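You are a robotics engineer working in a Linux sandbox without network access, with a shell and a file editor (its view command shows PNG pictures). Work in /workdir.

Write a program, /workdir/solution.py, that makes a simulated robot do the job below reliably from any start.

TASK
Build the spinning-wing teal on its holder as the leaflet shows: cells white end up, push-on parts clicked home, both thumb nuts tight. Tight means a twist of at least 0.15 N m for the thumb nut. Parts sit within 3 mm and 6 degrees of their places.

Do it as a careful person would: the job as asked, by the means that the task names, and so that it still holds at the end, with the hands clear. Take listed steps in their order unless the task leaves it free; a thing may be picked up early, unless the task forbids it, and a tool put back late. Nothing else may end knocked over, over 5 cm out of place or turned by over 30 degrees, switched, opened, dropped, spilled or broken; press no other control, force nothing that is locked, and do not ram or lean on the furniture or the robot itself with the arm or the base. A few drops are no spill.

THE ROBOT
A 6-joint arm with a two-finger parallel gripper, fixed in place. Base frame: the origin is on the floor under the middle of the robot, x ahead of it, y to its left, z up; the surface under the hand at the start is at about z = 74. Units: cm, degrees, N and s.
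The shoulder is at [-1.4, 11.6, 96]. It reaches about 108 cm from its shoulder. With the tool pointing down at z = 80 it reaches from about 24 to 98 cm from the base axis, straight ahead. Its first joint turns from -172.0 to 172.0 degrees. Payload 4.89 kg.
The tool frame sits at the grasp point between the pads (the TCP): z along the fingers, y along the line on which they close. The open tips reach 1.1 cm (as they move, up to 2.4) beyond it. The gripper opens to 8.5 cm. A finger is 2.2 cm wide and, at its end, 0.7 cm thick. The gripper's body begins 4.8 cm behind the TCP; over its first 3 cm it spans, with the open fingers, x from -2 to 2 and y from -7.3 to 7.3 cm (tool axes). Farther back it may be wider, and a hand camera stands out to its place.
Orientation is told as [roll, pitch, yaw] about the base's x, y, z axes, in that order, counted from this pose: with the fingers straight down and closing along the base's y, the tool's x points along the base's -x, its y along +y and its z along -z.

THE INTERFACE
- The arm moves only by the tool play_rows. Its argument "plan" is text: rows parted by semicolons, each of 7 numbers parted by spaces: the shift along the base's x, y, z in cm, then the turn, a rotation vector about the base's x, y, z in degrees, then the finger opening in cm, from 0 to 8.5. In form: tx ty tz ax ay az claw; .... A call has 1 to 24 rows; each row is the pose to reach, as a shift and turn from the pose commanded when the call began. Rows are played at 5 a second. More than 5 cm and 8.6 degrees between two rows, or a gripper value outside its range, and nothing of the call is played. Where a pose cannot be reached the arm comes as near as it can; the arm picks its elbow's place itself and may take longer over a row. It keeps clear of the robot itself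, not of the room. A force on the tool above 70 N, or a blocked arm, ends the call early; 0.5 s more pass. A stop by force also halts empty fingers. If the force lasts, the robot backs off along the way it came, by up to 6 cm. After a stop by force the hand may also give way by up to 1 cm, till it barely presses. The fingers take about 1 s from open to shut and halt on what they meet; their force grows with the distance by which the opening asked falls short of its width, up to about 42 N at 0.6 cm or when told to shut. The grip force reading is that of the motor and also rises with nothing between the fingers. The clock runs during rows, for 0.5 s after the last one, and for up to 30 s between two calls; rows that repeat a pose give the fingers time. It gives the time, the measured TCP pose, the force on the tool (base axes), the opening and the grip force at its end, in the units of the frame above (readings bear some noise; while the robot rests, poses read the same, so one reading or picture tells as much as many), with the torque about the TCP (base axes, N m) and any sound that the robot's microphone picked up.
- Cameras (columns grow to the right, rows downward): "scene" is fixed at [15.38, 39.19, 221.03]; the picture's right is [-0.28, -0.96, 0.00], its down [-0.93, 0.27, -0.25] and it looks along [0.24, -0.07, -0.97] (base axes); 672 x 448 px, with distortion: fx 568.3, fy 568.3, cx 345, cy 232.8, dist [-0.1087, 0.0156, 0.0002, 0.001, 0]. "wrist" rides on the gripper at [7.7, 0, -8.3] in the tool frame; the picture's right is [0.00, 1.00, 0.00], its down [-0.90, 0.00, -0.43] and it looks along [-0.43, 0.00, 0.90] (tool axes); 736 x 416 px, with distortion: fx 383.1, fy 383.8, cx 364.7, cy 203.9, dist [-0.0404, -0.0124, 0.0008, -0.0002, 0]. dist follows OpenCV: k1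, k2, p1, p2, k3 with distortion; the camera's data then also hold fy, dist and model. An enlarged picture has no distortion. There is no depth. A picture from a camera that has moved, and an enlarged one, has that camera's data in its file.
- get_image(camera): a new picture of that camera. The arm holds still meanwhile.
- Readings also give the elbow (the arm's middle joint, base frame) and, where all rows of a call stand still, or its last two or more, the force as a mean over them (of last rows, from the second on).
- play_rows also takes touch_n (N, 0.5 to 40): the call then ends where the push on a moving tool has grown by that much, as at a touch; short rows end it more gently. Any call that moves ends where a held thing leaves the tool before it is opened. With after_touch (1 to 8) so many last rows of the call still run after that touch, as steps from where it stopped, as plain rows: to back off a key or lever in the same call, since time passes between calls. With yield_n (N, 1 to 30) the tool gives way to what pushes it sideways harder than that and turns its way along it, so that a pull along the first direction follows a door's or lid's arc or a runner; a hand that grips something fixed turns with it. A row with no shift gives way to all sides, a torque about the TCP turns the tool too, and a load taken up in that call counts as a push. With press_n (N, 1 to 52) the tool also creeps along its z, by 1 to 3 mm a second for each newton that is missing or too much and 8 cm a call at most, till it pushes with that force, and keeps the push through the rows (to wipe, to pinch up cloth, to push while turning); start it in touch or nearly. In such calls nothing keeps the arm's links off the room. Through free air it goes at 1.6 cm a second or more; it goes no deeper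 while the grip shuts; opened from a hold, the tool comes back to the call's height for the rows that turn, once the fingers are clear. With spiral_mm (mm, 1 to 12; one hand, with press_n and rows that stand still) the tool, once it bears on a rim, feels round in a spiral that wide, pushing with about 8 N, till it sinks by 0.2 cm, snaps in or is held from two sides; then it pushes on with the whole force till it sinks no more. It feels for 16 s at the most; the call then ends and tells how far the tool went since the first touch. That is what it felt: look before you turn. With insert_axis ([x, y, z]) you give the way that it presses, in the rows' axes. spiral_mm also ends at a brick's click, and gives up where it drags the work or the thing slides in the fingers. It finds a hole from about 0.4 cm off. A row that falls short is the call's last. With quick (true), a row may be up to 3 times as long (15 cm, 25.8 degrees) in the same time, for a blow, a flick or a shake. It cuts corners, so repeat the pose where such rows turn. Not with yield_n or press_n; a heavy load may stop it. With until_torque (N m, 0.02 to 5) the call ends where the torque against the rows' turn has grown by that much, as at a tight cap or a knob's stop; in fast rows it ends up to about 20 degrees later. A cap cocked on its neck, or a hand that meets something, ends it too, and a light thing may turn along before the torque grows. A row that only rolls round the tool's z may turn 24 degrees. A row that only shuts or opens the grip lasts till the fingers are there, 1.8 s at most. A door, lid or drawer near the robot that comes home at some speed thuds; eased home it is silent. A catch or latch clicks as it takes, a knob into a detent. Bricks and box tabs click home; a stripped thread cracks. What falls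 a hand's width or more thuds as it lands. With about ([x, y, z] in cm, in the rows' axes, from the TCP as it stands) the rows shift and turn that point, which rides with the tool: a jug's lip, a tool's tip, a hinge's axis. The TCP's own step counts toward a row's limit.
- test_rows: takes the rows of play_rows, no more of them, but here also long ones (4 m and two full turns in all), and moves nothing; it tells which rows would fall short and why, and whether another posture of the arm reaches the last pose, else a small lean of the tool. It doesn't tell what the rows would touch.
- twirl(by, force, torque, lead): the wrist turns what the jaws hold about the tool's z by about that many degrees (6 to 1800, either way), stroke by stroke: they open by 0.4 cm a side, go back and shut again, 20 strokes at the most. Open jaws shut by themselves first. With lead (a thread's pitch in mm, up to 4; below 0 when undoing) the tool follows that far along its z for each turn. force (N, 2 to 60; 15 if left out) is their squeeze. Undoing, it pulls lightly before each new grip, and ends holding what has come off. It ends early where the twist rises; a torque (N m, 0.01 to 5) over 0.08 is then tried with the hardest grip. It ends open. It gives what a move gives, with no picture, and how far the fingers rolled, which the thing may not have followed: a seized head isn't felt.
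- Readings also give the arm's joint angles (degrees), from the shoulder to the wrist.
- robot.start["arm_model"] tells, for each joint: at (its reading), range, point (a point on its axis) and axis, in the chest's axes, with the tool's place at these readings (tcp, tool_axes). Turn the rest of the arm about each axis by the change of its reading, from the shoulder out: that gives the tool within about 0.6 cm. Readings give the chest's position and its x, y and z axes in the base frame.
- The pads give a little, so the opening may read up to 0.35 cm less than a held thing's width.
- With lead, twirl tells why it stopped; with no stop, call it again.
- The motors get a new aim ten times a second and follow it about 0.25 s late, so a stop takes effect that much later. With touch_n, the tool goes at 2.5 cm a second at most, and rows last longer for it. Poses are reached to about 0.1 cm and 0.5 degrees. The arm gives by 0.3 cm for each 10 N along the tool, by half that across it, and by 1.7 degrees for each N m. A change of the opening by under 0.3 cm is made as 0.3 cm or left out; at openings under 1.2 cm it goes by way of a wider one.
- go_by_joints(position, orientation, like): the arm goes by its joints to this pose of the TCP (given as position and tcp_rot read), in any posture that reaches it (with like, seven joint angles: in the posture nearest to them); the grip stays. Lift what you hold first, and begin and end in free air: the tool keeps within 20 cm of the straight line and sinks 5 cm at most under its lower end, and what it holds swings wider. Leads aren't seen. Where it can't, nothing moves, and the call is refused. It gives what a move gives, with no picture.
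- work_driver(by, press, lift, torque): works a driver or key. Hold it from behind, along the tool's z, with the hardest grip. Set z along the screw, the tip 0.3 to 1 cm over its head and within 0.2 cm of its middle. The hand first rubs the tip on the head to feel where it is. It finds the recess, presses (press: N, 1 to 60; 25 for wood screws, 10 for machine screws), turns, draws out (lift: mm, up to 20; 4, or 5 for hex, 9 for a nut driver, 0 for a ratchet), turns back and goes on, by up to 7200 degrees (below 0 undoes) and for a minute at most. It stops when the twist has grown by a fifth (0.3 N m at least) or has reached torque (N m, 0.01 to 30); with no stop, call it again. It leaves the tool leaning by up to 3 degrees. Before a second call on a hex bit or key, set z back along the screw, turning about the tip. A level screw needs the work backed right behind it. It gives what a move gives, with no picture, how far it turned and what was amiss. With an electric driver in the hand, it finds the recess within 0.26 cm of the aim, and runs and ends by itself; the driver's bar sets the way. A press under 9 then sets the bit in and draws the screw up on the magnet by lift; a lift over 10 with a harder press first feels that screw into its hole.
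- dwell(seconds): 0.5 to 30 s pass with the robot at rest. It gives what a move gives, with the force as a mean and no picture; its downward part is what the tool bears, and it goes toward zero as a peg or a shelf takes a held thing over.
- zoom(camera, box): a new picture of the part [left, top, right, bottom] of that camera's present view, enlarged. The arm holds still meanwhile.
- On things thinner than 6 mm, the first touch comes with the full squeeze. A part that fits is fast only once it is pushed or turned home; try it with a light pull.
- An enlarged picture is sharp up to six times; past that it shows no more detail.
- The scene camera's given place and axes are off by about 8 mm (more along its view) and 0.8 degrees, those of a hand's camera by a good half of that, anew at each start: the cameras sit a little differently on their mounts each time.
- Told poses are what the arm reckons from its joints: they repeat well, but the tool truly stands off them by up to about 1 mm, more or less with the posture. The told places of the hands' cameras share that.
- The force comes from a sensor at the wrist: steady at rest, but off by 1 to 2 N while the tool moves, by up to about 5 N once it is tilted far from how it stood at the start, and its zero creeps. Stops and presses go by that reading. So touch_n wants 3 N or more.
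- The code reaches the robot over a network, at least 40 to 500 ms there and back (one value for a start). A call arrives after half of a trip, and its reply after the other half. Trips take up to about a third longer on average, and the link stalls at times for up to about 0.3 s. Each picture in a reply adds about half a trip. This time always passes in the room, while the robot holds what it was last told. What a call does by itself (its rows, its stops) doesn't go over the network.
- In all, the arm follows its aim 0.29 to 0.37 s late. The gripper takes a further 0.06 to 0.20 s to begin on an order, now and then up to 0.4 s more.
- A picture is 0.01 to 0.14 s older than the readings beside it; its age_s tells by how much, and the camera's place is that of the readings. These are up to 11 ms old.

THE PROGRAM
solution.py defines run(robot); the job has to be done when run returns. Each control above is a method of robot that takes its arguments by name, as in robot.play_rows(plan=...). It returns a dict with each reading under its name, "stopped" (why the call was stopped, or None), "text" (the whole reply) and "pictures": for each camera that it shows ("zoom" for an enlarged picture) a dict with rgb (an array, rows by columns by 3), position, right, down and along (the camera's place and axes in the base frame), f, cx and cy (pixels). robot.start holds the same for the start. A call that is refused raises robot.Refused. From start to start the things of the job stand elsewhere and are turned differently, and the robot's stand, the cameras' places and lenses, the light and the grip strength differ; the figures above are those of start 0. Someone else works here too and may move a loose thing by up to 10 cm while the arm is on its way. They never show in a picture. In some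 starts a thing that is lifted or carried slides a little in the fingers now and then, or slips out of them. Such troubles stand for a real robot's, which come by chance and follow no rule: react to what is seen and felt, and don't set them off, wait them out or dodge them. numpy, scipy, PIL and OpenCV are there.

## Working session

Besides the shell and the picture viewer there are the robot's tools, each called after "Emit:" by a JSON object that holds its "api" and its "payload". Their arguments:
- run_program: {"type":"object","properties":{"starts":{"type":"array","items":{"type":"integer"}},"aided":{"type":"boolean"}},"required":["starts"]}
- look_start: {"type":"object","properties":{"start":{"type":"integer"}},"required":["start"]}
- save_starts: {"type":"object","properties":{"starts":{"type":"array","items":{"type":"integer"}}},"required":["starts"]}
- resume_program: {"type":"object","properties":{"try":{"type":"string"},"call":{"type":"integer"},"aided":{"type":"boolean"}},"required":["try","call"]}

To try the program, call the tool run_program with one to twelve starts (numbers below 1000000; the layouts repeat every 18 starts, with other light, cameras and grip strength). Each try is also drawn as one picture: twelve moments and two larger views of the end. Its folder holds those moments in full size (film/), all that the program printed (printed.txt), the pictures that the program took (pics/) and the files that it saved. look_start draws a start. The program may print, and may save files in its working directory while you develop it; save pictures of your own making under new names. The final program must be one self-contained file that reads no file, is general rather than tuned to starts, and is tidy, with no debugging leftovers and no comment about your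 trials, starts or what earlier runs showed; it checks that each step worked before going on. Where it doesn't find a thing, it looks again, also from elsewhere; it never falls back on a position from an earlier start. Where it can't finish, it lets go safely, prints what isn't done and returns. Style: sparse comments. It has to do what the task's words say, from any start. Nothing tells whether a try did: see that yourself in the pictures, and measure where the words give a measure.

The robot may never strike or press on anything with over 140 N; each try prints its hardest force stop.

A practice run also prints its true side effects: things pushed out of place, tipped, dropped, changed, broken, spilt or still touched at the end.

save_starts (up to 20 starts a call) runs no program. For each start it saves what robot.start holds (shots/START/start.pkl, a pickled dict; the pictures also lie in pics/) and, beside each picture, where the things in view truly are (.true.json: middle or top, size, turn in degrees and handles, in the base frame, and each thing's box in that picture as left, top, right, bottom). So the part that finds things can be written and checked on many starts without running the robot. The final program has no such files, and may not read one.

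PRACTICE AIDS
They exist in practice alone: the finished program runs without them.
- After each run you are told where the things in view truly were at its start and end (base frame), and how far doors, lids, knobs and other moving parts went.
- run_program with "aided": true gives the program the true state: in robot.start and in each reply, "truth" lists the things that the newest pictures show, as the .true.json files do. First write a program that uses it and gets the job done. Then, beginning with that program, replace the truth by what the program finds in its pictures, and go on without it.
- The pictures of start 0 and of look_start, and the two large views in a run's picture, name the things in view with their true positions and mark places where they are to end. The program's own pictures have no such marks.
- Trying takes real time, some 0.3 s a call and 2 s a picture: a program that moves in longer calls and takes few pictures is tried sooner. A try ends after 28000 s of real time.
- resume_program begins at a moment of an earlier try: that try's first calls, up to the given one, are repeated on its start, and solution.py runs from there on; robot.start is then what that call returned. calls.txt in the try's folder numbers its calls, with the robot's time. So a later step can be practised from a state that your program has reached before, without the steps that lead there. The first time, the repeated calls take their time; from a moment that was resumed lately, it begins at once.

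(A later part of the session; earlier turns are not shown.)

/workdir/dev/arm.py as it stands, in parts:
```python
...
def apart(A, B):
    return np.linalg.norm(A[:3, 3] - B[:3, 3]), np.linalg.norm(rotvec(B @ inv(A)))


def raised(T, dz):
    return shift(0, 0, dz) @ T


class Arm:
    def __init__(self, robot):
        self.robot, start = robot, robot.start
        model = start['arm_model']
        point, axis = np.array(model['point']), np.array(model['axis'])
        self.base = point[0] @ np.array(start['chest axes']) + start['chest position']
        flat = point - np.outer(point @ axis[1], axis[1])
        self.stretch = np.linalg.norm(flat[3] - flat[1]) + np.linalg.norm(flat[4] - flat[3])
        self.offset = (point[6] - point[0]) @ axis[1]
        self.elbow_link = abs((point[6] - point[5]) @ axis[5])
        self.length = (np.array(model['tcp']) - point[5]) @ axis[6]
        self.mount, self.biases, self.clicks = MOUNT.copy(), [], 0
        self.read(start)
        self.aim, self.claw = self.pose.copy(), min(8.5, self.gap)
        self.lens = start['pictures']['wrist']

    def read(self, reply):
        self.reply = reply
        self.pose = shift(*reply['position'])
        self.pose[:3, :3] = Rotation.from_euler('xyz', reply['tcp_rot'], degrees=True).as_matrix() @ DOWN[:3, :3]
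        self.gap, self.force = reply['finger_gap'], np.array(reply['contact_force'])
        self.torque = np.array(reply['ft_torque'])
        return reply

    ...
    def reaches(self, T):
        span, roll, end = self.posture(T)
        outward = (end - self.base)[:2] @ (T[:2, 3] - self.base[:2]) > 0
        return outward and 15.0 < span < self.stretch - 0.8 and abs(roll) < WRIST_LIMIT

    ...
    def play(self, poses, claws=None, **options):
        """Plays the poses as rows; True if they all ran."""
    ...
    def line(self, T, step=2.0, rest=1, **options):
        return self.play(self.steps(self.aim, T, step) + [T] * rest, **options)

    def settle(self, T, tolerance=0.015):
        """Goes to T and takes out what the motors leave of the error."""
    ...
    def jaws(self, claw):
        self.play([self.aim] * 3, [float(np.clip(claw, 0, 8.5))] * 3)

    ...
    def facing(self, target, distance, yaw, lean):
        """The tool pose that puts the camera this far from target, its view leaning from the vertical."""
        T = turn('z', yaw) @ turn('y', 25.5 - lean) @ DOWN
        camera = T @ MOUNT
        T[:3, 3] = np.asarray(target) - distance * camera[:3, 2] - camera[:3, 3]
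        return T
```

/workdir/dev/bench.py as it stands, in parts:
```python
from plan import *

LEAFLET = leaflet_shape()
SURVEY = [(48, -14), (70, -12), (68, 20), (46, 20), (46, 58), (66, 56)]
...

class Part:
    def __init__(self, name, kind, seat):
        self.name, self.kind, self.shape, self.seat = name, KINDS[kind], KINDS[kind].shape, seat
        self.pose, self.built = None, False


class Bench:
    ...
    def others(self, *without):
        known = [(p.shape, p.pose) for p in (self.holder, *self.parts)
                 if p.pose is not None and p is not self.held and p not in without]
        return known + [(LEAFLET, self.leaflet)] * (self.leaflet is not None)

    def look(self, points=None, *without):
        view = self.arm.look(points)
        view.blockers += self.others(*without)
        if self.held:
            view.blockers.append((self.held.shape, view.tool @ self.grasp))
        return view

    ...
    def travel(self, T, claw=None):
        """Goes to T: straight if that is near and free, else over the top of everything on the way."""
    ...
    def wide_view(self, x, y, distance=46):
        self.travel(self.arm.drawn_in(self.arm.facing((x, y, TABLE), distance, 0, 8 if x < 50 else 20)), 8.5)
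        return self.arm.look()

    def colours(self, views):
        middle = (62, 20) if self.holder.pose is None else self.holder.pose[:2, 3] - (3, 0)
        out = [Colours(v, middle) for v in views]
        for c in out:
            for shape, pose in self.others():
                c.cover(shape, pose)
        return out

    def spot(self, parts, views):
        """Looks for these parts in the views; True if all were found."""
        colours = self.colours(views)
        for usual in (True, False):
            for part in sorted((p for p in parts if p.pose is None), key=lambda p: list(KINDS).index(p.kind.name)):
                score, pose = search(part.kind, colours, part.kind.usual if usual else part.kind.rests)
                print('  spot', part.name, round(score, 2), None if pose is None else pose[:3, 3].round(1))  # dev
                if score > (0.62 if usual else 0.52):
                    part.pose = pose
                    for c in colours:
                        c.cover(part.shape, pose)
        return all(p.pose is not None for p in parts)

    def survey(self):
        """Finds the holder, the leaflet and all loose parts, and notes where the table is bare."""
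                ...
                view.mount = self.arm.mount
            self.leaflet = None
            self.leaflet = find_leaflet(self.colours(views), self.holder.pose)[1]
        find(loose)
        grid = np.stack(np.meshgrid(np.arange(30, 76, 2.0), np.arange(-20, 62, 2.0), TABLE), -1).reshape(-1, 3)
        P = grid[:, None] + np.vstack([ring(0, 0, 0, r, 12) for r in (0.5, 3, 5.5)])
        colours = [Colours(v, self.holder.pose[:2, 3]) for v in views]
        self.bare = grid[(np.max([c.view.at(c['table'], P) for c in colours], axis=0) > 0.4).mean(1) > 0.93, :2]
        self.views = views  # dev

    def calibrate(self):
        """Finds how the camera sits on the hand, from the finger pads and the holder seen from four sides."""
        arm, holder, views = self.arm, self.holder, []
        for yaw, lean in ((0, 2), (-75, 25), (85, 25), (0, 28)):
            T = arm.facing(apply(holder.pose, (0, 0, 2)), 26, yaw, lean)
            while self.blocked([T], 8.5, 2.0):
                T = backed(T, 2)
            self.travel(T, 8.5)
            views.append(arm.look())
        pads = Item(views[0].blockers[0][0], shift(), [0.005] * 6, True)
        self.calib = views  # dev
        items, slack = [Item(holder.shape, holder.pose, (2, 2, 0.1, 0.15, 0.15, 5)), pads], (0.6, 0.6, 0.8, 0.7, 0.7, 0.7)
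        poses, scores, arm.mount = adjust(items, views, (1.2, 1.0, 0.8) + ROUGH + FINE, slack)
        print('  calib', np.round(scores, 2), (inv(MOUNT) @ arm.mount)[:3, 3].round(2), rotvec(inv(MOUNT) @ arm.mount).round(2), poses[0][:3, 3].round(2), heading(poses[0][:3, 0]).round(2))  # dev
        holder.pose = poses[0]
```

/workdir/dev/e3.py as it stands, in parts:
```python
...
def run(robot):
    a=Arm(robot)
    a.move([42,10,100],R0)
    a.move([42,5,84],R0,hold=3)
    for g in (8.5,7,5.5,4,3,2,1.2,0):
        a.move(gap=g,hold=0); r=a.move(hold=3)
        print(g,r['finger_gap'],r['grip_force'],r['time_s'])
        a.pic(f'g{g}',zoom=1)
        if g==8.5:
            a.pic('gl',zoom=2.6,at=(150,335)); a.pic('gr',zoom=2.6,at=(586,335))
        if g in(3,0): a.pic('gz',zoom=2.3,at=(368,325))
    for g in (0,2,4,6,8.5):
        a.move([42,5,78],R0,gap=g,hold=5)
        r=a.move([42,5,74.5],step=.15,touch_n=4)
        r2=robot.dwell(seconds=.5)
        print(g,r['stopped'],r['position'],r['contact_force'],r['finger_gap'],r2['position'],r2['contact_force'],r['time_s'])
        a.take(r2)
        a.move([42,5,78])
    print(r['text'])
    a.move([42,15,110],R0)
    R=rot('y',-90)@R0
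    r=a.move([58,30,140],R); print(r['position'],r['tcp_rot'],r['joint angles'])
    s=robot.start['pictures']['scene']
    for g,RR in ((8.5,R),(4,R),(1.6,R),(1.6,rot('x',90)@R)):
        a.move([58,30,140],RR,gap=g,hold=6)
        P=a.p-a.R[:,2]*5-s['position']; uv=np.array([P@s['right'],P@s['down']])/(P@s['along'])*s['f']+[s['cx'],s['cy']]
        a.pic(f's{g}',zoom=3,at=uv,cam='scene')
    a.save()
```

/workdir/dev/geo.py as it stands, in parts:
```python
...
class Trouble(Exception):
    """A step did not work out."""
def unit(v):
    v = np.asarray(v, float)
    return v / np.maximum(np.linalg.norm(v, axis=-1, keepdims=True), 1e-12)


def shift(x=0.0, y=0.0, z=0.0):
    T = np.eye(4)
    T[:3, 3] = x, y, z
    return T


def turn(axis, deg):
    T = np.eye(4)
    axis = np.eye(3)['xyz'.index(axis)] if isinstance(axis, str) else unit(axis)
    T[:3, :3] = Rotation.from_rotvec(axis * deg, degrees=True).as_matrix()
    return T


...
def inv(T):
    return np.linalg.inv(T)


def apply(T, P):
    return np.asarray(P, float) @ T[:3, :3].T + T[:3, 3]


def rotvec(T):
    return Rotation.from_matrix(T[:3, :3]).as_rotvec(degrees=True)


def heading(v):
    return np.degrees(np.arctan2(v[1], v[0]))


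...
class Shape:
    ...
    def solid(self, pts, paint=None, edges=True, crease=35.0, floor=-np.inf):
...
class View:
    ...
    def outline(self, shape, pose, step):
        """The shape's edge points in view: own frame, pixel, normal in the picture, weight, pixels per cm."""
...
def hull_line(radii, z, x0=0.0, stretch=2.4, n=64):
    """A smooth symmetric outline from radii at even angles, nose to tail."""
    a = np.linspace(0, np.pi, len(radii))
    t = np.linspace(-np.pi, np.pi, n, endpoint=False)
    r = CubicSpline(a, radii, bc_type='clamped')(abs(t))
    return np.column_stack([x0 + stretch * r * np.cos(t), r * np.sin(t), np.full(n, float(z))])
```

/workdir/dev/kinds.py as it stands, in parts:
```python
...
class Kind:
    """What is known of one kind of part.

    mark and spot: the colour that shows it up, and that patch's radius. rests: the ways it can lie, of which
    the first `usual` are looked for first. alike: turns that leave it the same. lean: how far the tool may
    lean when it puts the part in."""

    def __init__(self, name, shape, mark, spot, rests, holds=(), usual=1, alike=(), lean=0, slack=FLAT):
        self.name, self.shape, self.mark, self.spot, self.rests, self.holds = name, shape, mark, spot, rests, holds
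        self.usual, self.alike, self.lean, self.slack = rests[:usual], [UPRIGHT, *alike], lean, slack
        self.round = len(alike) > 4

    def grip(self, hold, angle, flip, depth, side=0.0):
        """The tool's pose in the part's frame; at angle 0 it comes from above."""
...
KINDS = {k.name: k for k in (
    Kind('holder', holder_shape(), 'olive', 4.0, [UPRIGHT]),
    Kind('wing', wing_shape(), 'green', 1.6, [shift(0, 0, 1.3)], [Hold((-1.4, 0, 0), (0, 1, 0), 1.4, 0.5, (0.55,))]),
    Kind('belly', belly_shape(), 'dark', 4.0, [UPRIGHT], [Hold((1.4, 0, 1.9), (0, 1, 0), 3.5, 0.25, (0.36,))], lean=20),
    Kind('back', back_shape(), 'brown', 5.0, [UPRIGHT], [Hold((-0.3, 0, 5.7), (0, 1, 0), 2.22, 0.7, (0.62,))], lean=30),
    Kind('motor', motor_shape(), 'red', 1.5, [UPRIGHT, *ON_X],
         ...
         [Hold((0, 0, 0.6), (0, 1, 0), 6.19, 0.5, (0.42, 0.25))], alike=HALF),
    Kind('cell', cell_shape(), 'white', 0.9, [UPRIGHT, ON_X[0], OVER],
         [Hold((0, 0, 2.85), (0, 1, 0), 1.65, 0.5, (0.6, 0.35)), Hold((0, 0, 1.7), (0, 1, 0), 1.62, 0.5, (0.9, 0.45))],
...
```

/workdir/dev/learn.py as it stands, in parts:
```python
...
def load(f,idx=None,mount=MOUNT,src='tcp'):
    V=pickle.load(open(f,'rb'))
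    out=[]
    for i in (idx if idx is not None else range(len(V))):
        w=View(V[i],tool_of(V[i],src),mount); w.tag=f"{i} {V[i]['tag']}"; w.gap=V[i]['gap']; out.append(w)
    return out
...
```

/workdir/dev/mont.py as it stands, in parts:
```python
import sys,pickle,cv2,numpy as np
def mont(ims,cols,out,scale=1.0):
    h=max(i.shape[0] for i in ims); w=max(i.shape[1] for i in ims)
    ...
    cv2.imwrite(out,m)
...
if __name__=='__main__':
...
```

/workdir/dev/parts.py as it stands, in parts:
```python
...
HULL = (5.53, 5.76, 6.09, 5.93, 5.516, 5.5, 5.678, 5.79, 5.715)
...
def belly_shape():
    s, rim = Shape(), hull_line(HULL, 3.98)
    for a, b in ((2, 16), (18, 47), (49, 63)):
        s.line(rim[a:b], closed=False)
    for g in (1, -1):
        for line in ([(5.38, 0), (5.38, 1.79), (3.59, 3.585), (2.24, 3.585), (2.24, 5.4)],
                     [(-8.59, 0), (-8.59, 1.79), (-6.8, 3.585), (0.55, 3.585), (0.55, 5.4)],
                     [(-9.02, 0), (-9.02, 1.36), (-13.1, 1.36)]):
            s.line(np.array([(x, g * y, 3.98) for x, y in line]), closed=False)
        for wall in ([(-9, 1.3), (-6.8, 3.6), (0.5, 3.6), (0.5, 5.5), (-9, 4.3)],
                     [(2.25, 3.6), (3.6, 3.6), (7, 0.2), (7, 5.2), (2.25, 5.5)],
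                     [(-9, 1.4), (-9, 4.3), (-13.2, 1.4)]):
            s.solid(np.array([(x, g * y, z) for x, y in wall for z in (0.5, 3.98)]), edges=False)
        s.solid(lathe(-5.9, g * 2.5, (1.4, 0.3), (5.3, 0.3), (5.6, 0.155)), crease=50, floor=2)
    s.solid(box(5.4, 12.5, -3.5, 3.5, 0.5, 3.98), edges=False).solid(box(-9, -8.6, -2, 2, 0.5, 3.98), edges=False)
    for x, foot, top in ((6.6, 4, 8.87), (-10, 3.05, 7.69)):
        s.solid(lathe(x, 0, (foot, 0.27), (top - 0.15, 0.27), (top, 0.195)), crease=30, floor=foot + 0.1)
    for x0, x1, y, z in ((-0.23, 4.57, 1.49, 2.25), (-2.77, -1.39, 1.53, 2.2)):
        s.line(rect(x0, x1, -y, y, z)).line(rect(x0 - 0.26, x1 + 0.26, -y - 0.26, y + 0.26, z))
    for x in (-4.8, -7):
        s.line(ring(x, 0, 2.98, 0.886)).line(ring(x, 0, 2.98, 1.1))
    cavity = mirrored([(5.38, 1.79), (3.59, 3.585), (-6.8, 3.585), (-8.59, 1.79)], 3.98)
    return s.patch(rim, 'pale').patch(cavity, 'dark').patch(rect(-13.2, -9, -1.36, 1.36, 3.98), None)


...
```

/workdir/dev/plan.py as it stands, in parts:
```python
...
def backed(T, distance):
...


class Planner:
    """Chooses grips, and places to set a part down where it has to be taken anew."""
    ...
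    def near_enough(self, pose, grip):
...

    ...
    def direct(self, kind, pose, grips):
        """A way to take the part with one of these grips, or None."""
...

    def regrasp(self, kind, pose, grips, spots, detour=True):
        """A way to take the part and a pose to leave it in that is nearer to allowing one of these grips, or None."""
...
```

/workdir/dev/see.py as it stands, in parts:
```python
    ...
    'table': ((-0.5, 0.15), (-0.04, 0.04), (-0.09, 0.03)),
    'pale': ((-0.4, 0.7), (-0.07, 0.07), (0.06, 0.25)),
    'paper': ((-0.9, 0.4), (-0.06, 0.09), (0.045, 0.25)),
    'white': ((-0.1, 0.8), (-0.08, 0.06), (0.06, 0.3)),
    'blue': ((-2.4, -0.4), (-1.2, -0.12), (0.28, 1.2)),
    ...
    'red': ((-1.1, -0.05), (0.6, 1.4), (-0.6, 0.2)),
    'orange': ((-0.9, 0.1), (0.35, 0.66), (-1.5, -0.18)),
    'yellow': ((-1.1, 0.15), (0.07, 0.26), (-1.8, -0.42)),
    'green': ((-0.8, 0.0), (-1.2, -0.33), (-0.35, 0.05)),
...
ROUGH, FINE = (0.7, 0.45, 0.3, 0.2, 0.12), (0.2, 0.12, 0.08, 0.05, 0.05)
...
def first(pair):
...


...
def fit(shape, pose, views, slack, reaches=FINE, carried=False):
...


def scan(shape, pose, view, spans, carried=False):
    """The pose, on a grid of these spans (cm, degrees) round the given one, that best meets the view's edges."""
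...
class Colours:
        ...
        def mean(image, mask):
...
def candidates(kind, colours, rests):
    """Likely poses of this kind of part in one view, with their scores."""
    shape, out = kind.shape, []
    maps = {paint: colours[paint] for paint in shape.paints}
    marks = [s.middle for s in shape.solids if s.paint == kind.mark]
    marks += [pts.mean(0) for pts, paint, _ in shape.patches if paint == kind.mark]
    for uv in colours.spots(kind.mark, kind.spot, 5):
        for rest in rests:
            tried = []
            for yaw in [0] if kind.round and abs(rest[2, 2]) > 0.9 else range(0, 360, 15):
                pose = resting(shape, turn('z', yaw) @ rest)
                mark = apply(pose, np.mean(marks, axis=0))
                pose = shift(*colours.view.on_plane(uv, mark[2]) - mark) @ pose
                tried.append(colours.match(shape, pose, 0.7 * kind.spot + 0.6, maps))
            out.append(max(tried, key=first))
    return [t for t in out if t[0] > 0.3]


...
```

View /workdir/pics/m.png

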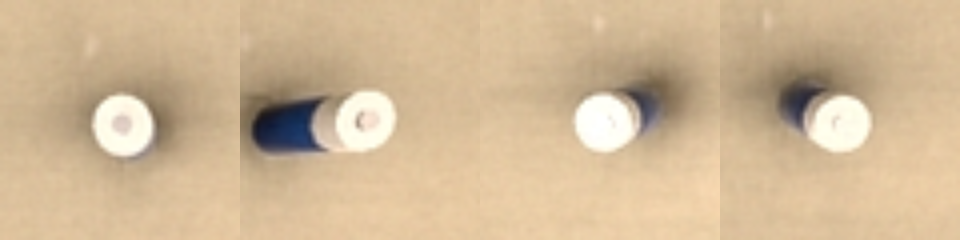

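```bash
cd /workdir/dev && python3 - <<'E'
def edit(f,*pairs):
    s=open(f).read()
    for a,b in zip(pairs[::2],pairs[1::2]):
        assert a in s,(f,a)
        s=s.replace(a,b)
    open(f,'w').write(s)
open('ed.py','w').write('''def edit(f,*pairs):
    f='/workdir/dev/'+f; s=open(f).read()
    for a,b in zip(pairs[::2],pairs[1::2]):
        assert a in s,(f,a)
        s=s.replace(a,b)
    open(f,'w').write(s)
def between(f,a,b,new):
    f='/workdir/dev/'+f; s=open(f).read(); i=s.index(a); j=s.index(b,i) if b else len(s)
    open(f,'w').write(s[:i]+new+s[j:])
''')
edit('see.py',"'pale': ((-0.4, 0.7), (-0.07, 0.07), (0.06, 0.25))","'pale': ((-0.4, 0.8), (-0.16, 0.07), (0.06, 0.3))",
"'white': ((-0.1, 0.8), (-0.08, 0.06), (0.06, 0.3))","'white': ((-0.2, 0.9), (-0.18, 0.06), (0.055, 0.36))",
"(0.35, 0.66), (-1.5","(0.3, 0.66), (-1.5","((-1.1, 0.15), (0.07, 0.26), (-1.8, -0.42))","((-1.1, 0.2), (0.0, 0.26), (-1.8, -0.38))",
'''    marks = [s.middle for s in shape.solids if s.paint == kind.mark]
    marks += [pts.mean(0) for pts, paint, _ in shape.patches if paint == kind.mark]
    for uv in colours.spots(kind.mark, kind.spot, 5):
''','''    for paint, uv in [(paint, uv) for paint in kind.marks for uv in colours.spots(paint, kind.spot, 5)]:
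        marks = [s.middle for s in shape.solids if s.paint == paint] + [p[0].mean(0) for p in shape.patches if p[1] == paint]
''')
edit('kinds.py',"self.name, self.shape, self.mark, self.spot, self.rests, self.holds = name, shape, mark, spot, rests, holds","self.name, self.shape, self.marks, self.spot, self.rests, self.holds = name, shape, marks.split(), spot, rests, holds",
"shape, mark, spot, rests, holds=()","shape, marks, spot, rests, holds=()","mark and spot: the colour that shows it up, and that patch's radius","marks and spot: the colours that show it up, and their patches' radius","'white', 0.9","'white blue', 0.9")
edit('parts.py',"    for x, foot, top in ((6.6","    s.solid(np.vstack([hull_line(HULL, 1.38, n=24) * [0.85, 0.85, 1], hull_line(HULL, 0, n=24) * [0.5, 0.5, 1]]), edges=False)\n    for x, foot, top in ((6.6")
E
cat >> bench.py <<'E'

    def locate(self, part):
        """Measures where a loose part lies from where the hand is now; False if it is not there."""
        shape, pose = part.shape, part.pose
        view = self.look(around(shape, pose, 1.0), part)
        turns = not (part.kind.round and abs(pose[2, 2]) > 0.9)
        pose = scan(shape, pose, view, (0.9, 0.9, 0, 0, 0, 8 * turns))
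        pose, score = fit(shape, pose, [view], (*part.kind.slack[:5], 10 if turns else 0.1))
        note('locate', part.name, score, inv(part.pose) @ pose, view=view, items=[(shape, pose)])  # dev
        part.pose = pose if score > 0.5 else None
        return score > 0.5

    def refind(self, part, near):
        for distance in (34, 46):
            if self.spot([part], [self.wide_view(*near[:2], distance)]):
                return
        self.survey()
        if part.pose is None:
            raise Trouble(f'the {part.name} was not found')

    def take(self, part, grips):
        """Ends with the part in one of these grips, setting it down and taking it anew where that is needed."""
        near = self.arm.pose[:3, 3]
        for _ in range(12):
            if part.pose is None:
                self.refind(part, near)
            near, planner = apply(part.pose, part.shape.middle), Planner(self.arm, self.others(part))
            way = planner.direct(part.kind, part.pose, grips)
            way = (*way, None) if way else planner.regrasp(part.kind, part.pose, grips, self.spots(near))
            if way is None:
                raise Trouble(f'there is no way to take the {part.name}')
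            part.pose, grip, new = way
            if self.pick(part, grip):
                if new is None:
                    return
                self.put_down(new)
        raise Trouble(f'the {part.name} could not be taken')

    def spots(self, near):
        """Places on the bare table to set a part down, the handiest first."""
        spots = np.vstack([near[:2], self.bare])
        out = np.linalg.norm(spots - self.arm.base[:2], axis=1)
        cost = np.linalg.norm(spots - near[:2], axis=1) + 3 * np.maximum(0, abs(out - 52) - 10)
        return spots[np.argsort(cost)][:60]

    def pick(self, part, grip):
        arm, opening, expected = self.arm, min(8.5, grip.width + 2 * grip.room), part.pose
        T = part.pose @ grip.tool
        self.travel(next(E for E in (backed(T, d) for d in (8, 6.5, 5)) if arm.reaches(E)), opening)
        if not self.locate(part):
            return False
        distance, angle = apart(expected @ grip.tool, part.pose @ grip.tool)
        if distance > 0.8 or angle > 8:
            return False
        T = part.pose @ grip.tool
        arm.settle(backed(T, 4))
        if not arm.line(backed(arm.aim, -4), 0.5, touch_n=6):
            arm.line(backed(arm.pose, 5), 1.0)
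            return False
        arm.jaws(grip.width - 0.8)
        note('pick', part.name, arm.gap - grip.width, inv(T) @ arm.pose, arm.force)  # dev
        if not -0.45 < arm.gap - grip.width < 0.2:
            arm.jaws(opening)
            arm.line(backed(arm.aim, 5), 1.0)
            return False
        off = (inv(arm.pose) @ T)[:3, 3] * [1, 0, 1]
        self.held, self.grip, self.grasp = part, grip, shift(*off) @ inv(grip.tool)
        arm.line(raised(arm.aim, 2), 0.7, rest=0)
        return True

    def let_go(self, away=5.0):
        part, arm = self.held, self.arm
        part.pose, self.held = arm.pose @ self.grasp, None
        arm.jaws(min(8.5, self.grip.width + 2 * self.grip.room))
        arm.line(backed(arm.aim, away), 1.0)

    def see_held(self, view):
        """Measures how the held part sits in the fingers."""
        shape = self.held.shape
        grasp, score = fit(shape, self.grasp, [view], (0.3, 0.05, 0.05, 1, 4, 1), (0.3,) + FINE, True)
        free = fit(shape, scan(shape, self.grasp, view, (0.7, 0, 0.7, 0, 10, 0), True), [view], (0.5, 0.05, 0.5, 1, 6, 1), FINE, True)  # dev
        c = shift(*apply(self.grasp, shape.middle))  # dev
        note('held', self.held.name, score, inv(c) @ grasp @ inv(self.grasp) @ c, 'free', free[1], inv(c) @ free[0] @ inv(self.grasp) @ c, view=view, items=[(shape, view.tool @ grasp)])  # dev
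        self.grasp = grasp

    def put_down(self, pose):
        arm, part = self.arm, self.held
        self.travel(raised(pose, 2.0) @ inv(self.grasp))
        self.see_held(self.look(around(part.shape, arm.pose @ self.grasp, 0.7)))
        arm.settle(raised(pose, 0.6) @ inv(self.grasp))
        arm.line(raised(arm.aim, -0.9), 0.12, touch_n=4)
        note('down', part.name, inv(pose) @ arm.pose @ self.grasp, arm.force)  # dev
        self.let_go()
        part.pose = pose
E
python3 - <<'E'
from ed import *
edit('bench.py','class Part:','''def around(shape, pose, margin):
    P = apply(pose, shape.vertices)
    return np.vstack([P + margin * d for d in np.vstack([np.eye(3), -np.eye(3)])])


class Part:''',"from plan import *\n","from plan import *\nfrom devlog import note  # dev\n",
"print('  spot', part.name, round(score, 2), None if pose is None else pose[:3, 3].round(1))","note('spot', part.name, score, None if pose is None else pose[:3, 3])",
"print('  calib', np.round(scores, 2), (inv(MOUNT) @ arm.mount)[:3, 3].round(2), rotvec(inv(MOUNT) @ arm.mount).round(2), poses[0][:3, 3].round(2), heading(poses[0][:3, 0]).round(2))","note('calib', np.array(scores), inv(MOUNT) @ arm.mount, poses[0])",
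"        self.views = views  # dev\n","","        self.calib = views  # dev\n","")
E
cat > job.py <<'E'
from bench import *
from devlog import note, checkpoint  # dev

STEPS = [
    ('belly shell', 'belly', shift()),
    ('wing motor', 'motor', shift(1.4, 0, 1.4)),
    ('receiver', 'receiver', shift(-2.08, 0, 1.4)),
    ('front cell', 'cell', shift(-4.8, 0, 1.4)),
    ('rear cell', 'cell', shift(-7, 0, 1.4)),
    ('battery bridge', 'bridge', shift(-5.9, 0, 4.75)),
    ('tail', 'tail', shift(-10, 0, 3.05)),
    ('back shell', 'back', shift(0, 0, 4)),
    ('front thumb nut', 'nut', shift(6.6, 0, 7.6)),
    ('rear thumb nut', 'nut', shift(-10, 0, 6.4)),
    ('head', 'head', shift(10.39, 0, 5.8)),
    ('left wing', 'wing', shift(1.4, 6.19, 4.01) @ turn('z', -90)),
    ('right wing', 'wing', shift(1.4, -6.19, 4.01) @ turn('z', 90)),
]
ENTRY = dict(belly=0.96, motor=0.85, receiver=0.8, cell=1.6, bridge=0.85, tail=4.64, back=4.87, nut=1.3, head=1.34, wing=1.5)


class Job(Bench):
    def __init__(self, robot):
        super().__init__(Arm(robot), [Part(*step) for step in STEPS])
        self.duck = None

    def grips_for(self, part):
        """The grips in which the part can be put in its place."""
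        seat, planner = self.duck @ part.seat, Planner(self.arm, [])
        return [g for g in part.kind.final_grips if planner.near_enough(seat, g) and g.tool[0, 0] > 0]

    def see_duck(self, view):
        belly = self.parts[0]
        pose, score = fit(belly.shape, belly.pose, [view], (0.1, 0.1, 0.03, 0.1, 0.1, 0.3), FINE[1:])
        note('duck', score, inv(self.duck) @ pose, view=view, items=[(belly.shape, pose), *[(self.held.shape, view.tool @ self.grasp)] * bool(self.held)])  # dev
        return pose

    def insert(self, part):
        arm, entry = self.arm, ENTRY[part.kind.name]
        seat = self.duck @ part.seat
        way = seat[:3, 0] if part.kind.name == 'wing' else -seat[:3, 2]

        def tool(out):
            return shift(*-out * way) @ seat @ inv(self.grasp)

        def left():
            return (seat[:3, 3] - (arm.pose @ self.grasp)[:3, 3]) @ way

        self.travel(tool(entry + 1.5))
        view = self.look(np.vstack([around(part.shape, arm.pose @ self.grasp, 0.7), around(part.shape, seat, 1.5)]))
        self.see_held(view)
        view.blockers[-1] = (part.shape, view.tool @ self.grasp)
        if part.kind.name != 'belly':
            seat = self.see_duck(view) @ part.seat
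        arm.settle(tool(entry + 0.4))
        for force in (5, 12, 25, 38):
            arm.line(shift(*(left() + 0.03 * force + 0.2) * way) @ arm.aim, 0.25 if force == 5 else 0.12, touch_n=force)
            note('push', force, left(), inv(seat) @ arm.pose @ self.grasp, arm.force, arm.reply['stopped'], sounds(arm.reply))  # dev
            if left() > entry - 0.2:
                raise Trouble('rim')
        self.let_go()
        part.pose, part.built = seat, True

    def build(self, upto=99):
        if self.duck is None:
            self.survey()
            self.duck = self.holder.pose @ shift(0, 0, 4)
        for part in self.parts[:upto]:
            if not part.built:
                checkpoint(self, part.name)  # dev
                self.take(part, self.grips_for(part))
                checkpoint(self, part.name + ' held')  # dev
                self.insert(part)
                if part.kind.name == 'belly':
                    self.travel(self.arm.facing(apply(self.duck, (0, 0, 4)), 28, 0, 15), 8.5)
                    pose, score = fit(part.shape, part.pose, [view := self.look(None, part)], (0.5, 0.5, 0.3, 1, 1, 2), ROUGH + FINE)
                    note('belly', score, inv(part.pose) @ pose, view=view, items=[(part.shape, pose)])
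        checkpoint(self, 'end')  # dev


def sounds(reply):  # dev
    return {k: v for k, v in reply.items() if 'sound' in k or 'hear' in k or 'micro' in k}  # dev
E
cat > devlog.py <<'E'
import pickle, os, numpy as np, cv2, traceback
from scipy.spatial.transform import Rotation
L=None
SKIP=('text','pictures','truth','elbow','chest position','chest axes',"joints allow a turn about the tool's z of",'joint angles')
class Logged:
    def __init__(s, robot, n=0):
        s._r=robot; s.Refused=robot.Refused; s.start=robot.start; s.n=n; s.texts={}; s._f=open('log.txt','w'); s.notes=open('notes.txt','w'); s.k=0
    def __getattr__(s,name):
        def f(**k):
            r=getattr(s._r,name)(**k); s.n+=1; s.texts[s.n]=r.get('text')
            a={x:(y if x!='plan' else '%d rows last %s'%(y.count(';')+1,' '.join('%g'%round(float(v),2) for v in y.split(';')[-1].split()))) for x,y in k.items()}
            extra={x:y for x,y in r.items() if x not in SKIP and 'times;' not in x and y is not None}
            print(s.n,name,*[f'{x}={y}' for x,y in a.items()],'->',' '.join(f'{x[:8]}={y}' for x,y in extra.items()),file=s._f,flush=True)
            return r
        return f
def show(x):
    if isinstance(x,np.ndarray) and x.shape==(4,4):
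        return '<%s|%s>'%(' '.join('%.2f'%v for v in x[:3,3]),' '.join('%.1f'%v for v in Rotation.from_matrix(x[:3,:3]).as_rotvec(degrees=True)))
    if isinstance(x,np.ndarray): return '['+' '.join('%.2f'%v for v in x.ravel())+']'
    if isinstance(x,(float,np.floating)): return '%.2f'%x
    return str(x)[:90]
def note(*a,view=None,items=()):
    t=' '.join(map(show,a))
    if L is None: print(t); return
    if view is not None:
        L.k+=1; t+=' #%d'%L.k
        im=(255*(view.rgb[:,:,::-1]/255.)**0.75).astype(np.uint8).copy()
        for sh,T in items:
            for p in view.outline(sh,T,0.1)[1]: im[int(round(p[1])),int(round(p[0]))]=(255,0,255)
        cv2.putText(im,'%d %s %s'%(L.k,a[0],show(a[1])),(4,16),0,0.55,(0,255,255),1); cv2.imwrite('o%d.jpg'%L.k,im,[1,93])
        from kinds import KINDS
        names={id(k.shape):n for n,k in KINDS.items()}
        pickle.dump(dict(rgb=view.rgb,f=view.f,cx=view.centre[0],cy=view.centre[1],tool=view.tool,mount=view.mount,gap=L.job.arm.gap,
            blockers=[(names[id(s)],T) for s,T in view.blockers if id(s) in names],items=[(names.get(id(s)),T) for s,T in items]),open('v%d.pkl'%L.k,'wb'))
    print(L.n,t,file=L.notes,flush=True); print('#',t,file=L._f,flush=True)
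def checkpoint(job,name):
    if L is None: return
    arm={k:v for k,v in job.arm.__dict__.items() if k not in('robot','reply')}
    P=lambda p:{k:v for k,v in p.__dict__.items() if k not in('kind','shape','seat')}
    rest={k:v for k,v in job.__dict__.items() if k not in('arm','parts','holder','held')}
    pickle.dump(dict(arm=arm,parts=[P(p) for p in job.parts],holder=P(job.holder),held=job.parts.index(job.held) if job.held else None,rest=rest,n=L.n),open('cp%d.pkl'%L.n,'wb'))
    print(L.n,'== CP',name,file=L.notes,flush=True)
def session(robot,Job,go):
    """runs go(job); a start that is a resumed one loads /workdir/dev/resume.txt's checkpoint"""
    global L
    resumed=robot.start['time_s']>0.5
    if resumed:
        cp=pickle.load(open(open('/workdir/dev/resume.txt').read().strip(),'rb')); L=Logged(robot,cp['n'])
        L.start=pickle.load(open('/workdir/shots/0/start.pkl','rb')); job=Job(L)
        job.arm.__dict__.update(cp['arm']); job.__dict__.update(cp['rest']); job.holder.__dict__.update(cp['holder']); job.arm.reply=robot.start
        for p,d in zip(job.parts,cp['parts']): p.__dict__.update(d)
        job.held=None if cp['held'] is None else job.parts[cp['held']]
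    else: L=Logged(robot); job=Job(L)
    L.job=job
    try: go(job)
    except Exception as e:
        note('EXC',repr(e)); print(traceback.format_exc()[-700:])
    finally: pickle.dump(L.texts,open('texts.pkl','wb'))
E
cat > ../solution.py <<'E'
import sys; sys.path.insert(0,'/workdir/dev')
from job import *
import devlog
def run(robot): devlog.session(robot,Job,lambda j:j.build(3))
E
cat > om.py <<'E'
import sys,cv2
sys.path.insert(0,'/workdir/dev')
from mont import mont
d=sys.argv[1]; idx=eval(sys.argv[2]); sc=float(sys.argv[3]) if len(sys.argv)>3 else 1
mont([cv2.imread(f'/workdir/runs/{d}/o{i}.jpg') for i in idx],int(round(2/sc)) if len(idx)>1 else 1,'/workdir/pics/m.png',sc)
E
python3 -c "import job"
```

```text
(no output)
```

Emit:
{"api": "run_program", "payload": {"starts": [0]}}

```text
start 0: the program ran to its end; ended at 87 s after 37 calls; force stops 0; side effects: teal belly is still touched; picture: runs/009_start0/film.png
truly, at the start (base frame, cm): battery cell middle [47.8, 23.0, 75.6], turned -154.0 degrees; battery cell middle [43.1, 47.4, 75.6], turned -53.0 degrees; teal tail middle [74.8, 35.1, 74.4], turned -8.0 degrees; back shell middle [73.6, 50.7, 77.2], turned 172.0 degrees; belly shell middle [55.8, 34.7, 78.5], turned -178.0 degrees; wing motor middle [74.5, 23.7, 76.2], turned -14.0 degrees; battery bridge middle [71.2, 62.7, 74.5], turned -67.0 degrees; remote receiver middle [69.7, 2.3, 74.6], turned -139.0 degrees; thumb nut middle [47.7, 58.5, 74.7], turned 144.0 degrees; thumb nut middle [44.7, 64.1, 74.7], turned -7.0 degrees; teal head middle [56.7, 4.8, 75.7], turned 74.0 degrees; decoy wing middle [49.3, -14.0, 76.0], turned 0.0 degrees; decoy wing middle [60.3, -14.0, 76.0], turned 0.0 degrees
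truly, at the end (base frame, cm): battery cell middle [47.8, 23.0, 75.6], turned -154.0 degrees; battery cell middle [43.1, 47.4, 75.6], turned -53.0 degrees; teal tail middle [74.8, 35.1, 74.4], turned -8.0 degrees; back shell middle [73.6, 50.7, 77.2], turned 172.0 degrees; belly shell middle [61.9, 19.0, 83.5], turned 180.0 degrees; wing motor middle [74.5, 23.7, 76.2], turned -14.0 degrees; battery bridge middle [71.2, 62.7, 74.5], turned -67.0 degrees; remote receiver middle [69.7, 2.3, 74.6], turned -139.0 degrees; thumb nut middle [47.7, 58.5, 74.7], turned 144.0 degrees; thumb nut middle [44.7, 64.1, 74.7], turned -7.0 degrees; teal head middle [56.7, 4.8, 75.7], turned 74.0 degrees; decoy wing middle [49.3, -14.0, 76.0], turned 0.0 degrees; decoy wing middle [60.3, -14.0, 76.0], turned 0.0 degrees; leaflet middle [92.7, 18.1, 87.3], turned -92.0 degrees
Traceback (most recent call last):
  File "/workdir/dev/devlog.py", line 55, in session
    try: go(job)
         ~~^^^^^
  File "solution.py", line 4, in <lambda>
    def run(robot): devlog.session(robot,Job,lambda j:j.build(3))
                                                      ~~~~~~~^^^
  File "/workdir/dev/job.py", line 73, in build
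    self.insert(part)
    ~~~~~~~~~~~^^^^^^
  File "/workdir/dev/job.py", line 60, in insert
    raise Trouble('rim')
geo.Trouble: rim
```

```bash
cd /workdir && grep -v ' spot ' runs/009_start0/notes.txt
```

```text
21 calib [0.87 0.86] <-0.50 -0.00 0.31|0.4 0.1 -0.2> <61.81 19.03 74.01|0.0 0.2 180.0>
21 == CP belly shell
23 locate belly shell 0.86 <0.08 0.06 -0.01|0.0 0.1 0.1> #1
29 pick belly shell 0.02 <0.07 0.06 -0.01|0.1 0.1 0.2> [-1.60 0.10 1.10]
30 == CP belly shell held
32 held belly shell 0.62 <0.00 0.00 0.02|-0.1 -0.1 -0.2> free 0.59 <0.01 0.01 -0.04|0.0 -0.8 -0.2> #2
37 push 5 0.96 <-0.03 0.05 0.96|0.2 -0.1 -0.2> [-0.70 0.00 -2.20] stopped in row 4: the force on the tool changed by as much as was asked; the commanded pos {}
37 EXC Trouble('rim')
```

```bash
cd /workdir && sed -n '/^22 /,$p' runs/009_start0/log.txt | grep -v '^#' | cut -c1-330; python3 -c "
import pickle; print(pickle.load(open('runs/009_start0/texts.pkl','rb'))[37][:700])"; python3 dev/om.py 009_start0 [1,2]; tail -3 runs/009_start0/calls.txt | cut -c1-150
```

```text
22 play_rows plan=9 rows last -3.55 15.19 -5.17 -0.03 2.51 2.34 4 -> time_s=63.8 position=[54.39, 34.75, 85.87] tcp_rot=[0.0, 0.0, 2.3] contact_=[-0.8, 0.2, -0.2] mean for=[-0.73, 0.24, -0.1] ft_torqu=[-0.06, -0.14, 0.01] finger_g=4.0 grip_for=0.0
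23 zoom camera=wrist box=[0, 0, 736, 416] -> 
24 play_rows plan=6 rows last -0.09 -0.06 -4.01 -0.01 -0.07 0.14 4 -> time_s=66.4 position=[54.34, 34.62, 81.82] tcp_rot=[0.0, 0.0, 2.3] contact_=[-0.7, 0.5, 0.2] ft_torqu=[-0.07, -0.11, 0.01] finger_g=4.0 grip_for=0.1
25 play_rows plan=2 rows last -0.02 0.02 0.01 0 -0.06 0.18 4 -> time_s=67.7 position=[54.34, 34.62, 81.83] tcp_rot=[0.0, 0.0, 2.8] contact_=[-0.2, 0.1, 0.2] ft_torqu=[-0.01, -0.03, 0.01] finger_g=4.0 grip_for=0.0
26 play_rows plan=2 rows last -0.02 0.02 -0 0 -0.06 -0.32 4 -> time_s=69.0 position=[54.34, 34.62, 81.83] tcp_rot=[0.0, 0.0, 2.3] contact_=[-0.1, 0.2, -0.1] ft_torqu=[-0.04, -0.02, 0.01] finger_g=4.0 grip_for=0.2
27 play_rows plan=2 rows last -0.02 0.02 -0 0 -0.06 0.18 4 -> time_s=70.3 position=[54.25, 34.66, 81.83] tcp_rot=[0.0, 0.0, 2.3] contact_=[-0.1, -0.1, -0.1] ft_torqu=[0.02, -0.01, 0.02] finger_g=4.0 grip_for=0.1
28 play_rows plan=9 rows last 0.02 0 -4 -0 0 -0 4 touch_n=6 -> time_s=73.0 position=[54.24, 34.71, 77.83] tcp_rot=[0.0, 0.0, 2.3] contact_=[-0.4, 0.8, 0.4] ft_torqu=[-0.14, -0.04, 0.01] finger_g=4.0 grip_for=0.2
29 play_rows plan=3 rows last 0 0 0 -0 0 -0 2.7 -> time_s=74.9 position=[54.25, 34.7, 77.84] tcp_rot=[-0.1, 0.0, 2.3] contact_=[-1.6, 0.1, 1.1] mean for=[-0.54, 0.36, 0.7] ft_torqu=[-0.03, -0.22, 0.01] finger_g=3.52 grip_for=41.0
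30 play_rows plan=3 rows last 0 0 2 -0 0 -0 2.7 -> time_s=76.3 position=[54.29, 34.67, 79.83] tcp_rot=[-0.1, 0.1, 2.3] contact_=[-1.3, 0.1, -2.0] ft_torqu=[-0.05, -0.19, -0.02] finger_g=3.52 grip_for=41.5
31 play_rows plan=11 rows last 6.07 -15.66 4.5 -0.12 0.24 -2.57 2.7 -> time_s=79.5 position=[60.37, 19.04, 84.32] tcp_rot=[0.0, 0.1, -0.1] contact_=[-0.4, 0.8, -2.1] mean for=[-0.16, 0.51, -2.33] ft_torqu=[-0.15, -0.06, -0.02] finger_g=3.52 grip_for=40.7
32 zoom camera=wrist box=[0, 0, 736, 416] -> 
33 play_rows plan=3 rows last 0 -0 -1.07 -0.09 0.14 -0.15 2.7 -> time_s=81.6 position=[60.34, 19.06, 83.27] tcp_rot=[0.0, 0.1, -0.1] contact_=[-0.5, 0.6, -2.5] ft_torqu=[-0.12, -0.07, 0.02] finger_g=3.52 grip_for=40.9
34 play_rows plan=2 rows last 0 -0.01 -0.02 -0.2 0.05 -0.09 2.7 -> time_s=82.8 position=[60.34, 19.05, 83.24] tcp_rot=[-0.5, 0.3, -0.1] contact_=[-0.9, 0.2, -2.0] ft_torqu=[-0.06, -0.13, 0.02] finger_g=3.52 grip_for=41.1
35 play_rows plan=2 rows last 0 0 0.01 0.3 -0.15 -0.09 2.7 -> time_s=84.2 position=[60.34, 19.04, 83.29] tcp_rot=[0.0, 0.1, -0.1] contact_=[-1.2, 0.3, -2.0] ft_torqu=[-0.07, -0.17, 0.02] finger_g=3.52 grip_for=40.9
36 play_rows plan=2 rows last 0 0.01 -0.04 -0.2 0.05 -0.09 2.7 -> time_s=85.4 position=[60.34, 19.04, 83.26] tcp_rot=[-0.4, 0.3, -0.4] contact_=[-0.5, 0.3, -1.7] ft_torqu=[-0.07, -0.07, 0.01] finger_g=3.52 grip_for=41.3
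37 play_rows plan=8 rows last -0 -0 -1.71 -0 0 -0 2.7 touch_n=5 -> stopped=stopped in row 4: the force on the tool changed by as much as was asked; the commanded pose now lies on the row's line, as far along as the tool got time_s=86.9 position=[60.38, 19.02, 82.86] tcp_rot=[-0.4, 0.3, -0.4] contact_=[-0.7, 0.0, -2.2] ft_torqu=[
time_s: 86.9
position: [60.38, 19.02, 82.86]
tcp_rot: [-0.4, 0.3, -0.4]
contact_force: [-0.7, 0.0, -2.2]
ft_torque: [-0.01, -0.09, 0.02]
finger_gap: 3.52
grip_force: 40.9
joint angles: [6.0, 25.2, 0.0, 109.0, 133.9, 90.3, 6.4]
elbow: [23.89, 2.6, 134.5]
joints allow a turn about the tool's z of: [160.0, -180.0]
chest position: [-0.04, -0.0, 95.99]
chest axes: [[1.0, 0.0, 0.0], [0.0, 1.0, 0.0], [0.0, 0.0, 1.0]]
stopped in row 4: the force on the tool changed by as much as was asked; the commanded pose now lies on the row's line, as far along as the tool got
35 84.2 s play_rows
36 85.4 s play_rows
37 86.9 s play_rows
```

View /workdir/pics/m.png

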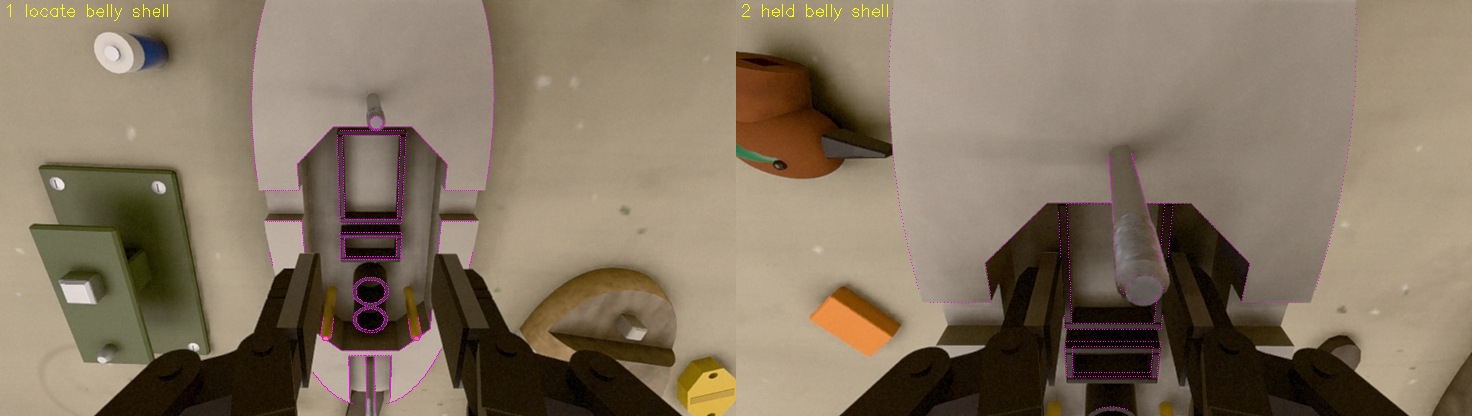

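```bash
cd /workdir && echo runs/009_start0/cp30.pkl | sed 's|^|/workdir/|' > dev/resume.txt && cat > solution.py <<'E'
import sys; sys.path.insert(0,'/workdir/dev')
from job import *
import devlog
def go(j):
    a=j.arm; part=j.held; seat=j.duck
    T=lambda h,x=0,y=0: shift(x,y,h)@seat@inv(j.grasp)
    def err(tag): note(tag,a.pose[:3,3]-a.aim[:3,3],rotvec(a.pose@inv(a.aim)))
    j.travel(T(6)); err('travel')
    for h,x,y,step in [(5,.05,0,1),(4,0,.05,1),(3.5,-.05,0,.5),(3.2,0,-.05,.3),(3.0,0,0,.2),(2.9,0,0,.1),(5,1,1,2),(4,0,0,2),(3,0,0,.25),(2,0,0,.12),(1.4,0,0,.3)]:
        a.line(T(h,x,y),step); err('to %s step %s'%(h,step))
    left=lambda: inv(seat)@a.pose@j.grasp
    a.line(T(-0.5),0.15,touch_n=15); note('touch15',left(),a.force,a.torque,a.reply['text'].split('chest axes')[1][50:])
    a.play([a.aim]*3,press_n=20,spiral_mm=4); note('spiral',left(),a.force,a.torque); print(a.reply['text'].split('chest axes')[1][50:], list(a.reply))
def run(robot): devlog.session(robot,Job,go)
E
```

```text
(no output)
```

Emit:
{"api": "resume_program", "payload": {"try": "009_start0", "call": 30}}

```text
start 0: the program ran to its end; ended at 117 s after 14 calls; force stops 0; side effects: teal belly is still touched; picture: runs/010_start0/film.png
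truly, at the start (base frame, cm): battery cell middle [47.8, 23.0, 75.6], turned -154.0 degrees; battery cell middle [43.1, 47.4, 75.6], turned -53.0 degrees; teal tail middle [74.8, 35.1, 74.4], turned -8.0 degrees; back shell middle [73.6, 50.7, 77.2], turned 172.0 degrees; belly shell middle [55.8, 34.7, 78.5], turned -178.0 degrees; wing motor middle [74.5, 23.7, 76.2], turned -14.0 degrees; battery bridge middle [71.2, 62.7, 74.5], turned -67.0 degrees; remote receiver middle [69.7, 2.3, 74.6], turned -139.0 degrees; thumb nut middle [47.7, 58.5, 74.7], turned 144.0 degrees; thumb nut middle [44.7, 64.1, 74.7], turned -7.0 degrees; teal head middle [56.7, 4.8, 75.7], turned 74.0 degrees; decoy wing middle [49.3, -14.0, 76.0], turned 0.0 degrees; decoy wing middle [60.3, -14.0, 76.0], turned 0.0 degrees
truly, at the end (base frame, cm): battery cell middle [47.8, 23.0, 75.6], turned -154.0 degrees; battery cell middle [43.1, 47.4, 75.6], turned -53.0 degrees; teal tail middle [74.8, 35.1, 74.4], turned -8.0 degrees; back shell middle [73.6, 50.7, 77.2], turned 172.0 degrees; belly shell middle [61.8, 19.0, 83.4], turned 179.0 degrees; wing motor middle [74.5, 23.7, 76.2], turned -14.0 degrees; battery bridge middle [71.2, 62.7, 74.5], turned -67.0 degrees; remote receiver middle [69.7, 2.3, 74.6], turned -139.0 degrees; thumb nut middle [47.7, 58.5, 74.7], turned 144.0 degrees; thumb nut middle [44.7, 64.1, 74.7], turned -7.0 degrees; teal head middle [56.7, 4.8, 75.7], turned 74.0 degrees; decoy wing middle [49.3, -14.0, 76.0], turned 0.0 degrees; decoy wing middle [60.3, -14.0, 76.0], turned 0.0 degrees; leaflet middle [92.7, 18.1, 87.3], turned -92.0 degrees
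2, -0.0001, 1.0]] ['stopped', 'text', 'time_s', 'position', 'tcp_rot', 'contact_force', 'mean force', 'ft_torque', 'finger_gap', 'grip_force', 'joint angles', 'elbow', "joints allow a turn about the tool's z of", 'the tool went since the first touch', 'chest position', 'chest axes', 'pictures']
```

```bash
cd /workdir && cat $(ls -d runs/* | tail -1)/notes.txt
```

```text
31 travel [0.04 0.02 0.04] [-0.19 0.18 0.13]
32 to 5 step 1 [0.05 0.01 0.00] [-0.19 0.18 0.13]
33 to 4 step 1 [0.03 -0.00 0.03] [-0.19 0.18 0.13]
34 to 3.5 step 0.5 [-0.02 0.02 0.03] [-0.19 0.18 0.13]
35 to 3.2 step 0.3 [0.01 0.06 0.02] [-0.19 0.18 0.13]
36 to 3.0 step 0.2 [-0.00 0.02 0.05] [-0.19 0.18 0.13]
37 to 2.9 step 0.1 [-0.00 -0.00 -0.03] [-0.19 0.18 0.13]
38 to 5 step 2 [0.02 0.04 0.01] [-0.19 0.18 0.13]
39 to 4 step 2 [0.05 -0.00 0.03] [-0.19 0.18 0.13]
40 to 3 step 0.25 [0.01 0.02 0.01] [-0.19 0.18 0.13]
41 to 2 step 0.12 [0.05 0.03 0.01] [-0.19 0.18 0.13]
42 to 1.4 step 0.3 [0.02 0.03 0.02] [-0.19 0.18 0.13]
43 touch15 <-0.05 -0.01 0.99|0.2 -0.2 0.1> [-0.70 0.40 0.60] [-0.07 -0.09 0.01] 0]]
stopped in row 9: the force on the tool changed by as much as was asked; the commanded
44 spiral <0.00 0.02 0.96|0.2 0.0 -0.8> [-2.40 -2.40 7.30] [-0.08 0.08 0.03]
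```

```bash
cd /workdir && cat >> dev/explib2.py <<'E'
from job import *
import pickle
def underside(j,tag):
    a=j.arm; out=[]
    j.travel(shift(55,10,112)@DOWN)
    for z,roll in [((0,0.5,0.87),0),((0,0.87,0.5),0),((0.6,0.3,0.75),0)]:
        z=unit(z); x=unit(np.cross([0,1,0] if abs(z[0])>0.3 else [0,0,1],z)); R=np.column_stack([x,np.cross(z,x),z])
        e=Rotation.from_matrix(R@DOWN[:3,:3].T).as_euler('xyz',degrees=True)
        try: a.read(a.robot.go_by_joints(position=[62,22,135],orientation=[float(v) for v in e]))
        except a.robot.Refused as ex: print('refused',str(ex)[:100]); continue
        p=a.robot.get_image(camera='scene')['pictures']['scene']
        C=shift(*p['position']); C[:3,:3]=np.column_stack([p['right'],p['down'],p['along']])
        W=a.pose@j.grasp; Q=apply(inv(C),apply(W,j.held.shape.vertices)); uv=p['f']*Q[:,:2]/Q[:,2:]+[p['cx'],p['cy']]
        c=(uv.min(0)+uv.max(0))/2; s=np.array([672,448])*((np.ptp(uv,axis=0)+20)/[672,448]).max()
        lo=np.clip(c-s/2,0,np.array([672,448])-s)
        q=a.robot.zoom(camera='scene',box=[int(v) for v in (*lo,*(lo+s))])['pictures']['zoom']
        out.append(dict(pic=q,cam=C,part=W)); cv2.imwrite(f'{tag}{len(out)}.png',q['rgb'][:,:,::-1])
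    pickle.dump(out,open(tag+'.pkl','wb'))
E
cat > solution.py <<'E'
import sys; sys.path.insert(0,'/workdir/dev')
from explib2 import *
import devlog
def run(robot): devlog.session(robot,Job,lambda j:underside(j,'u'))
E
```

```text
(no output)
```

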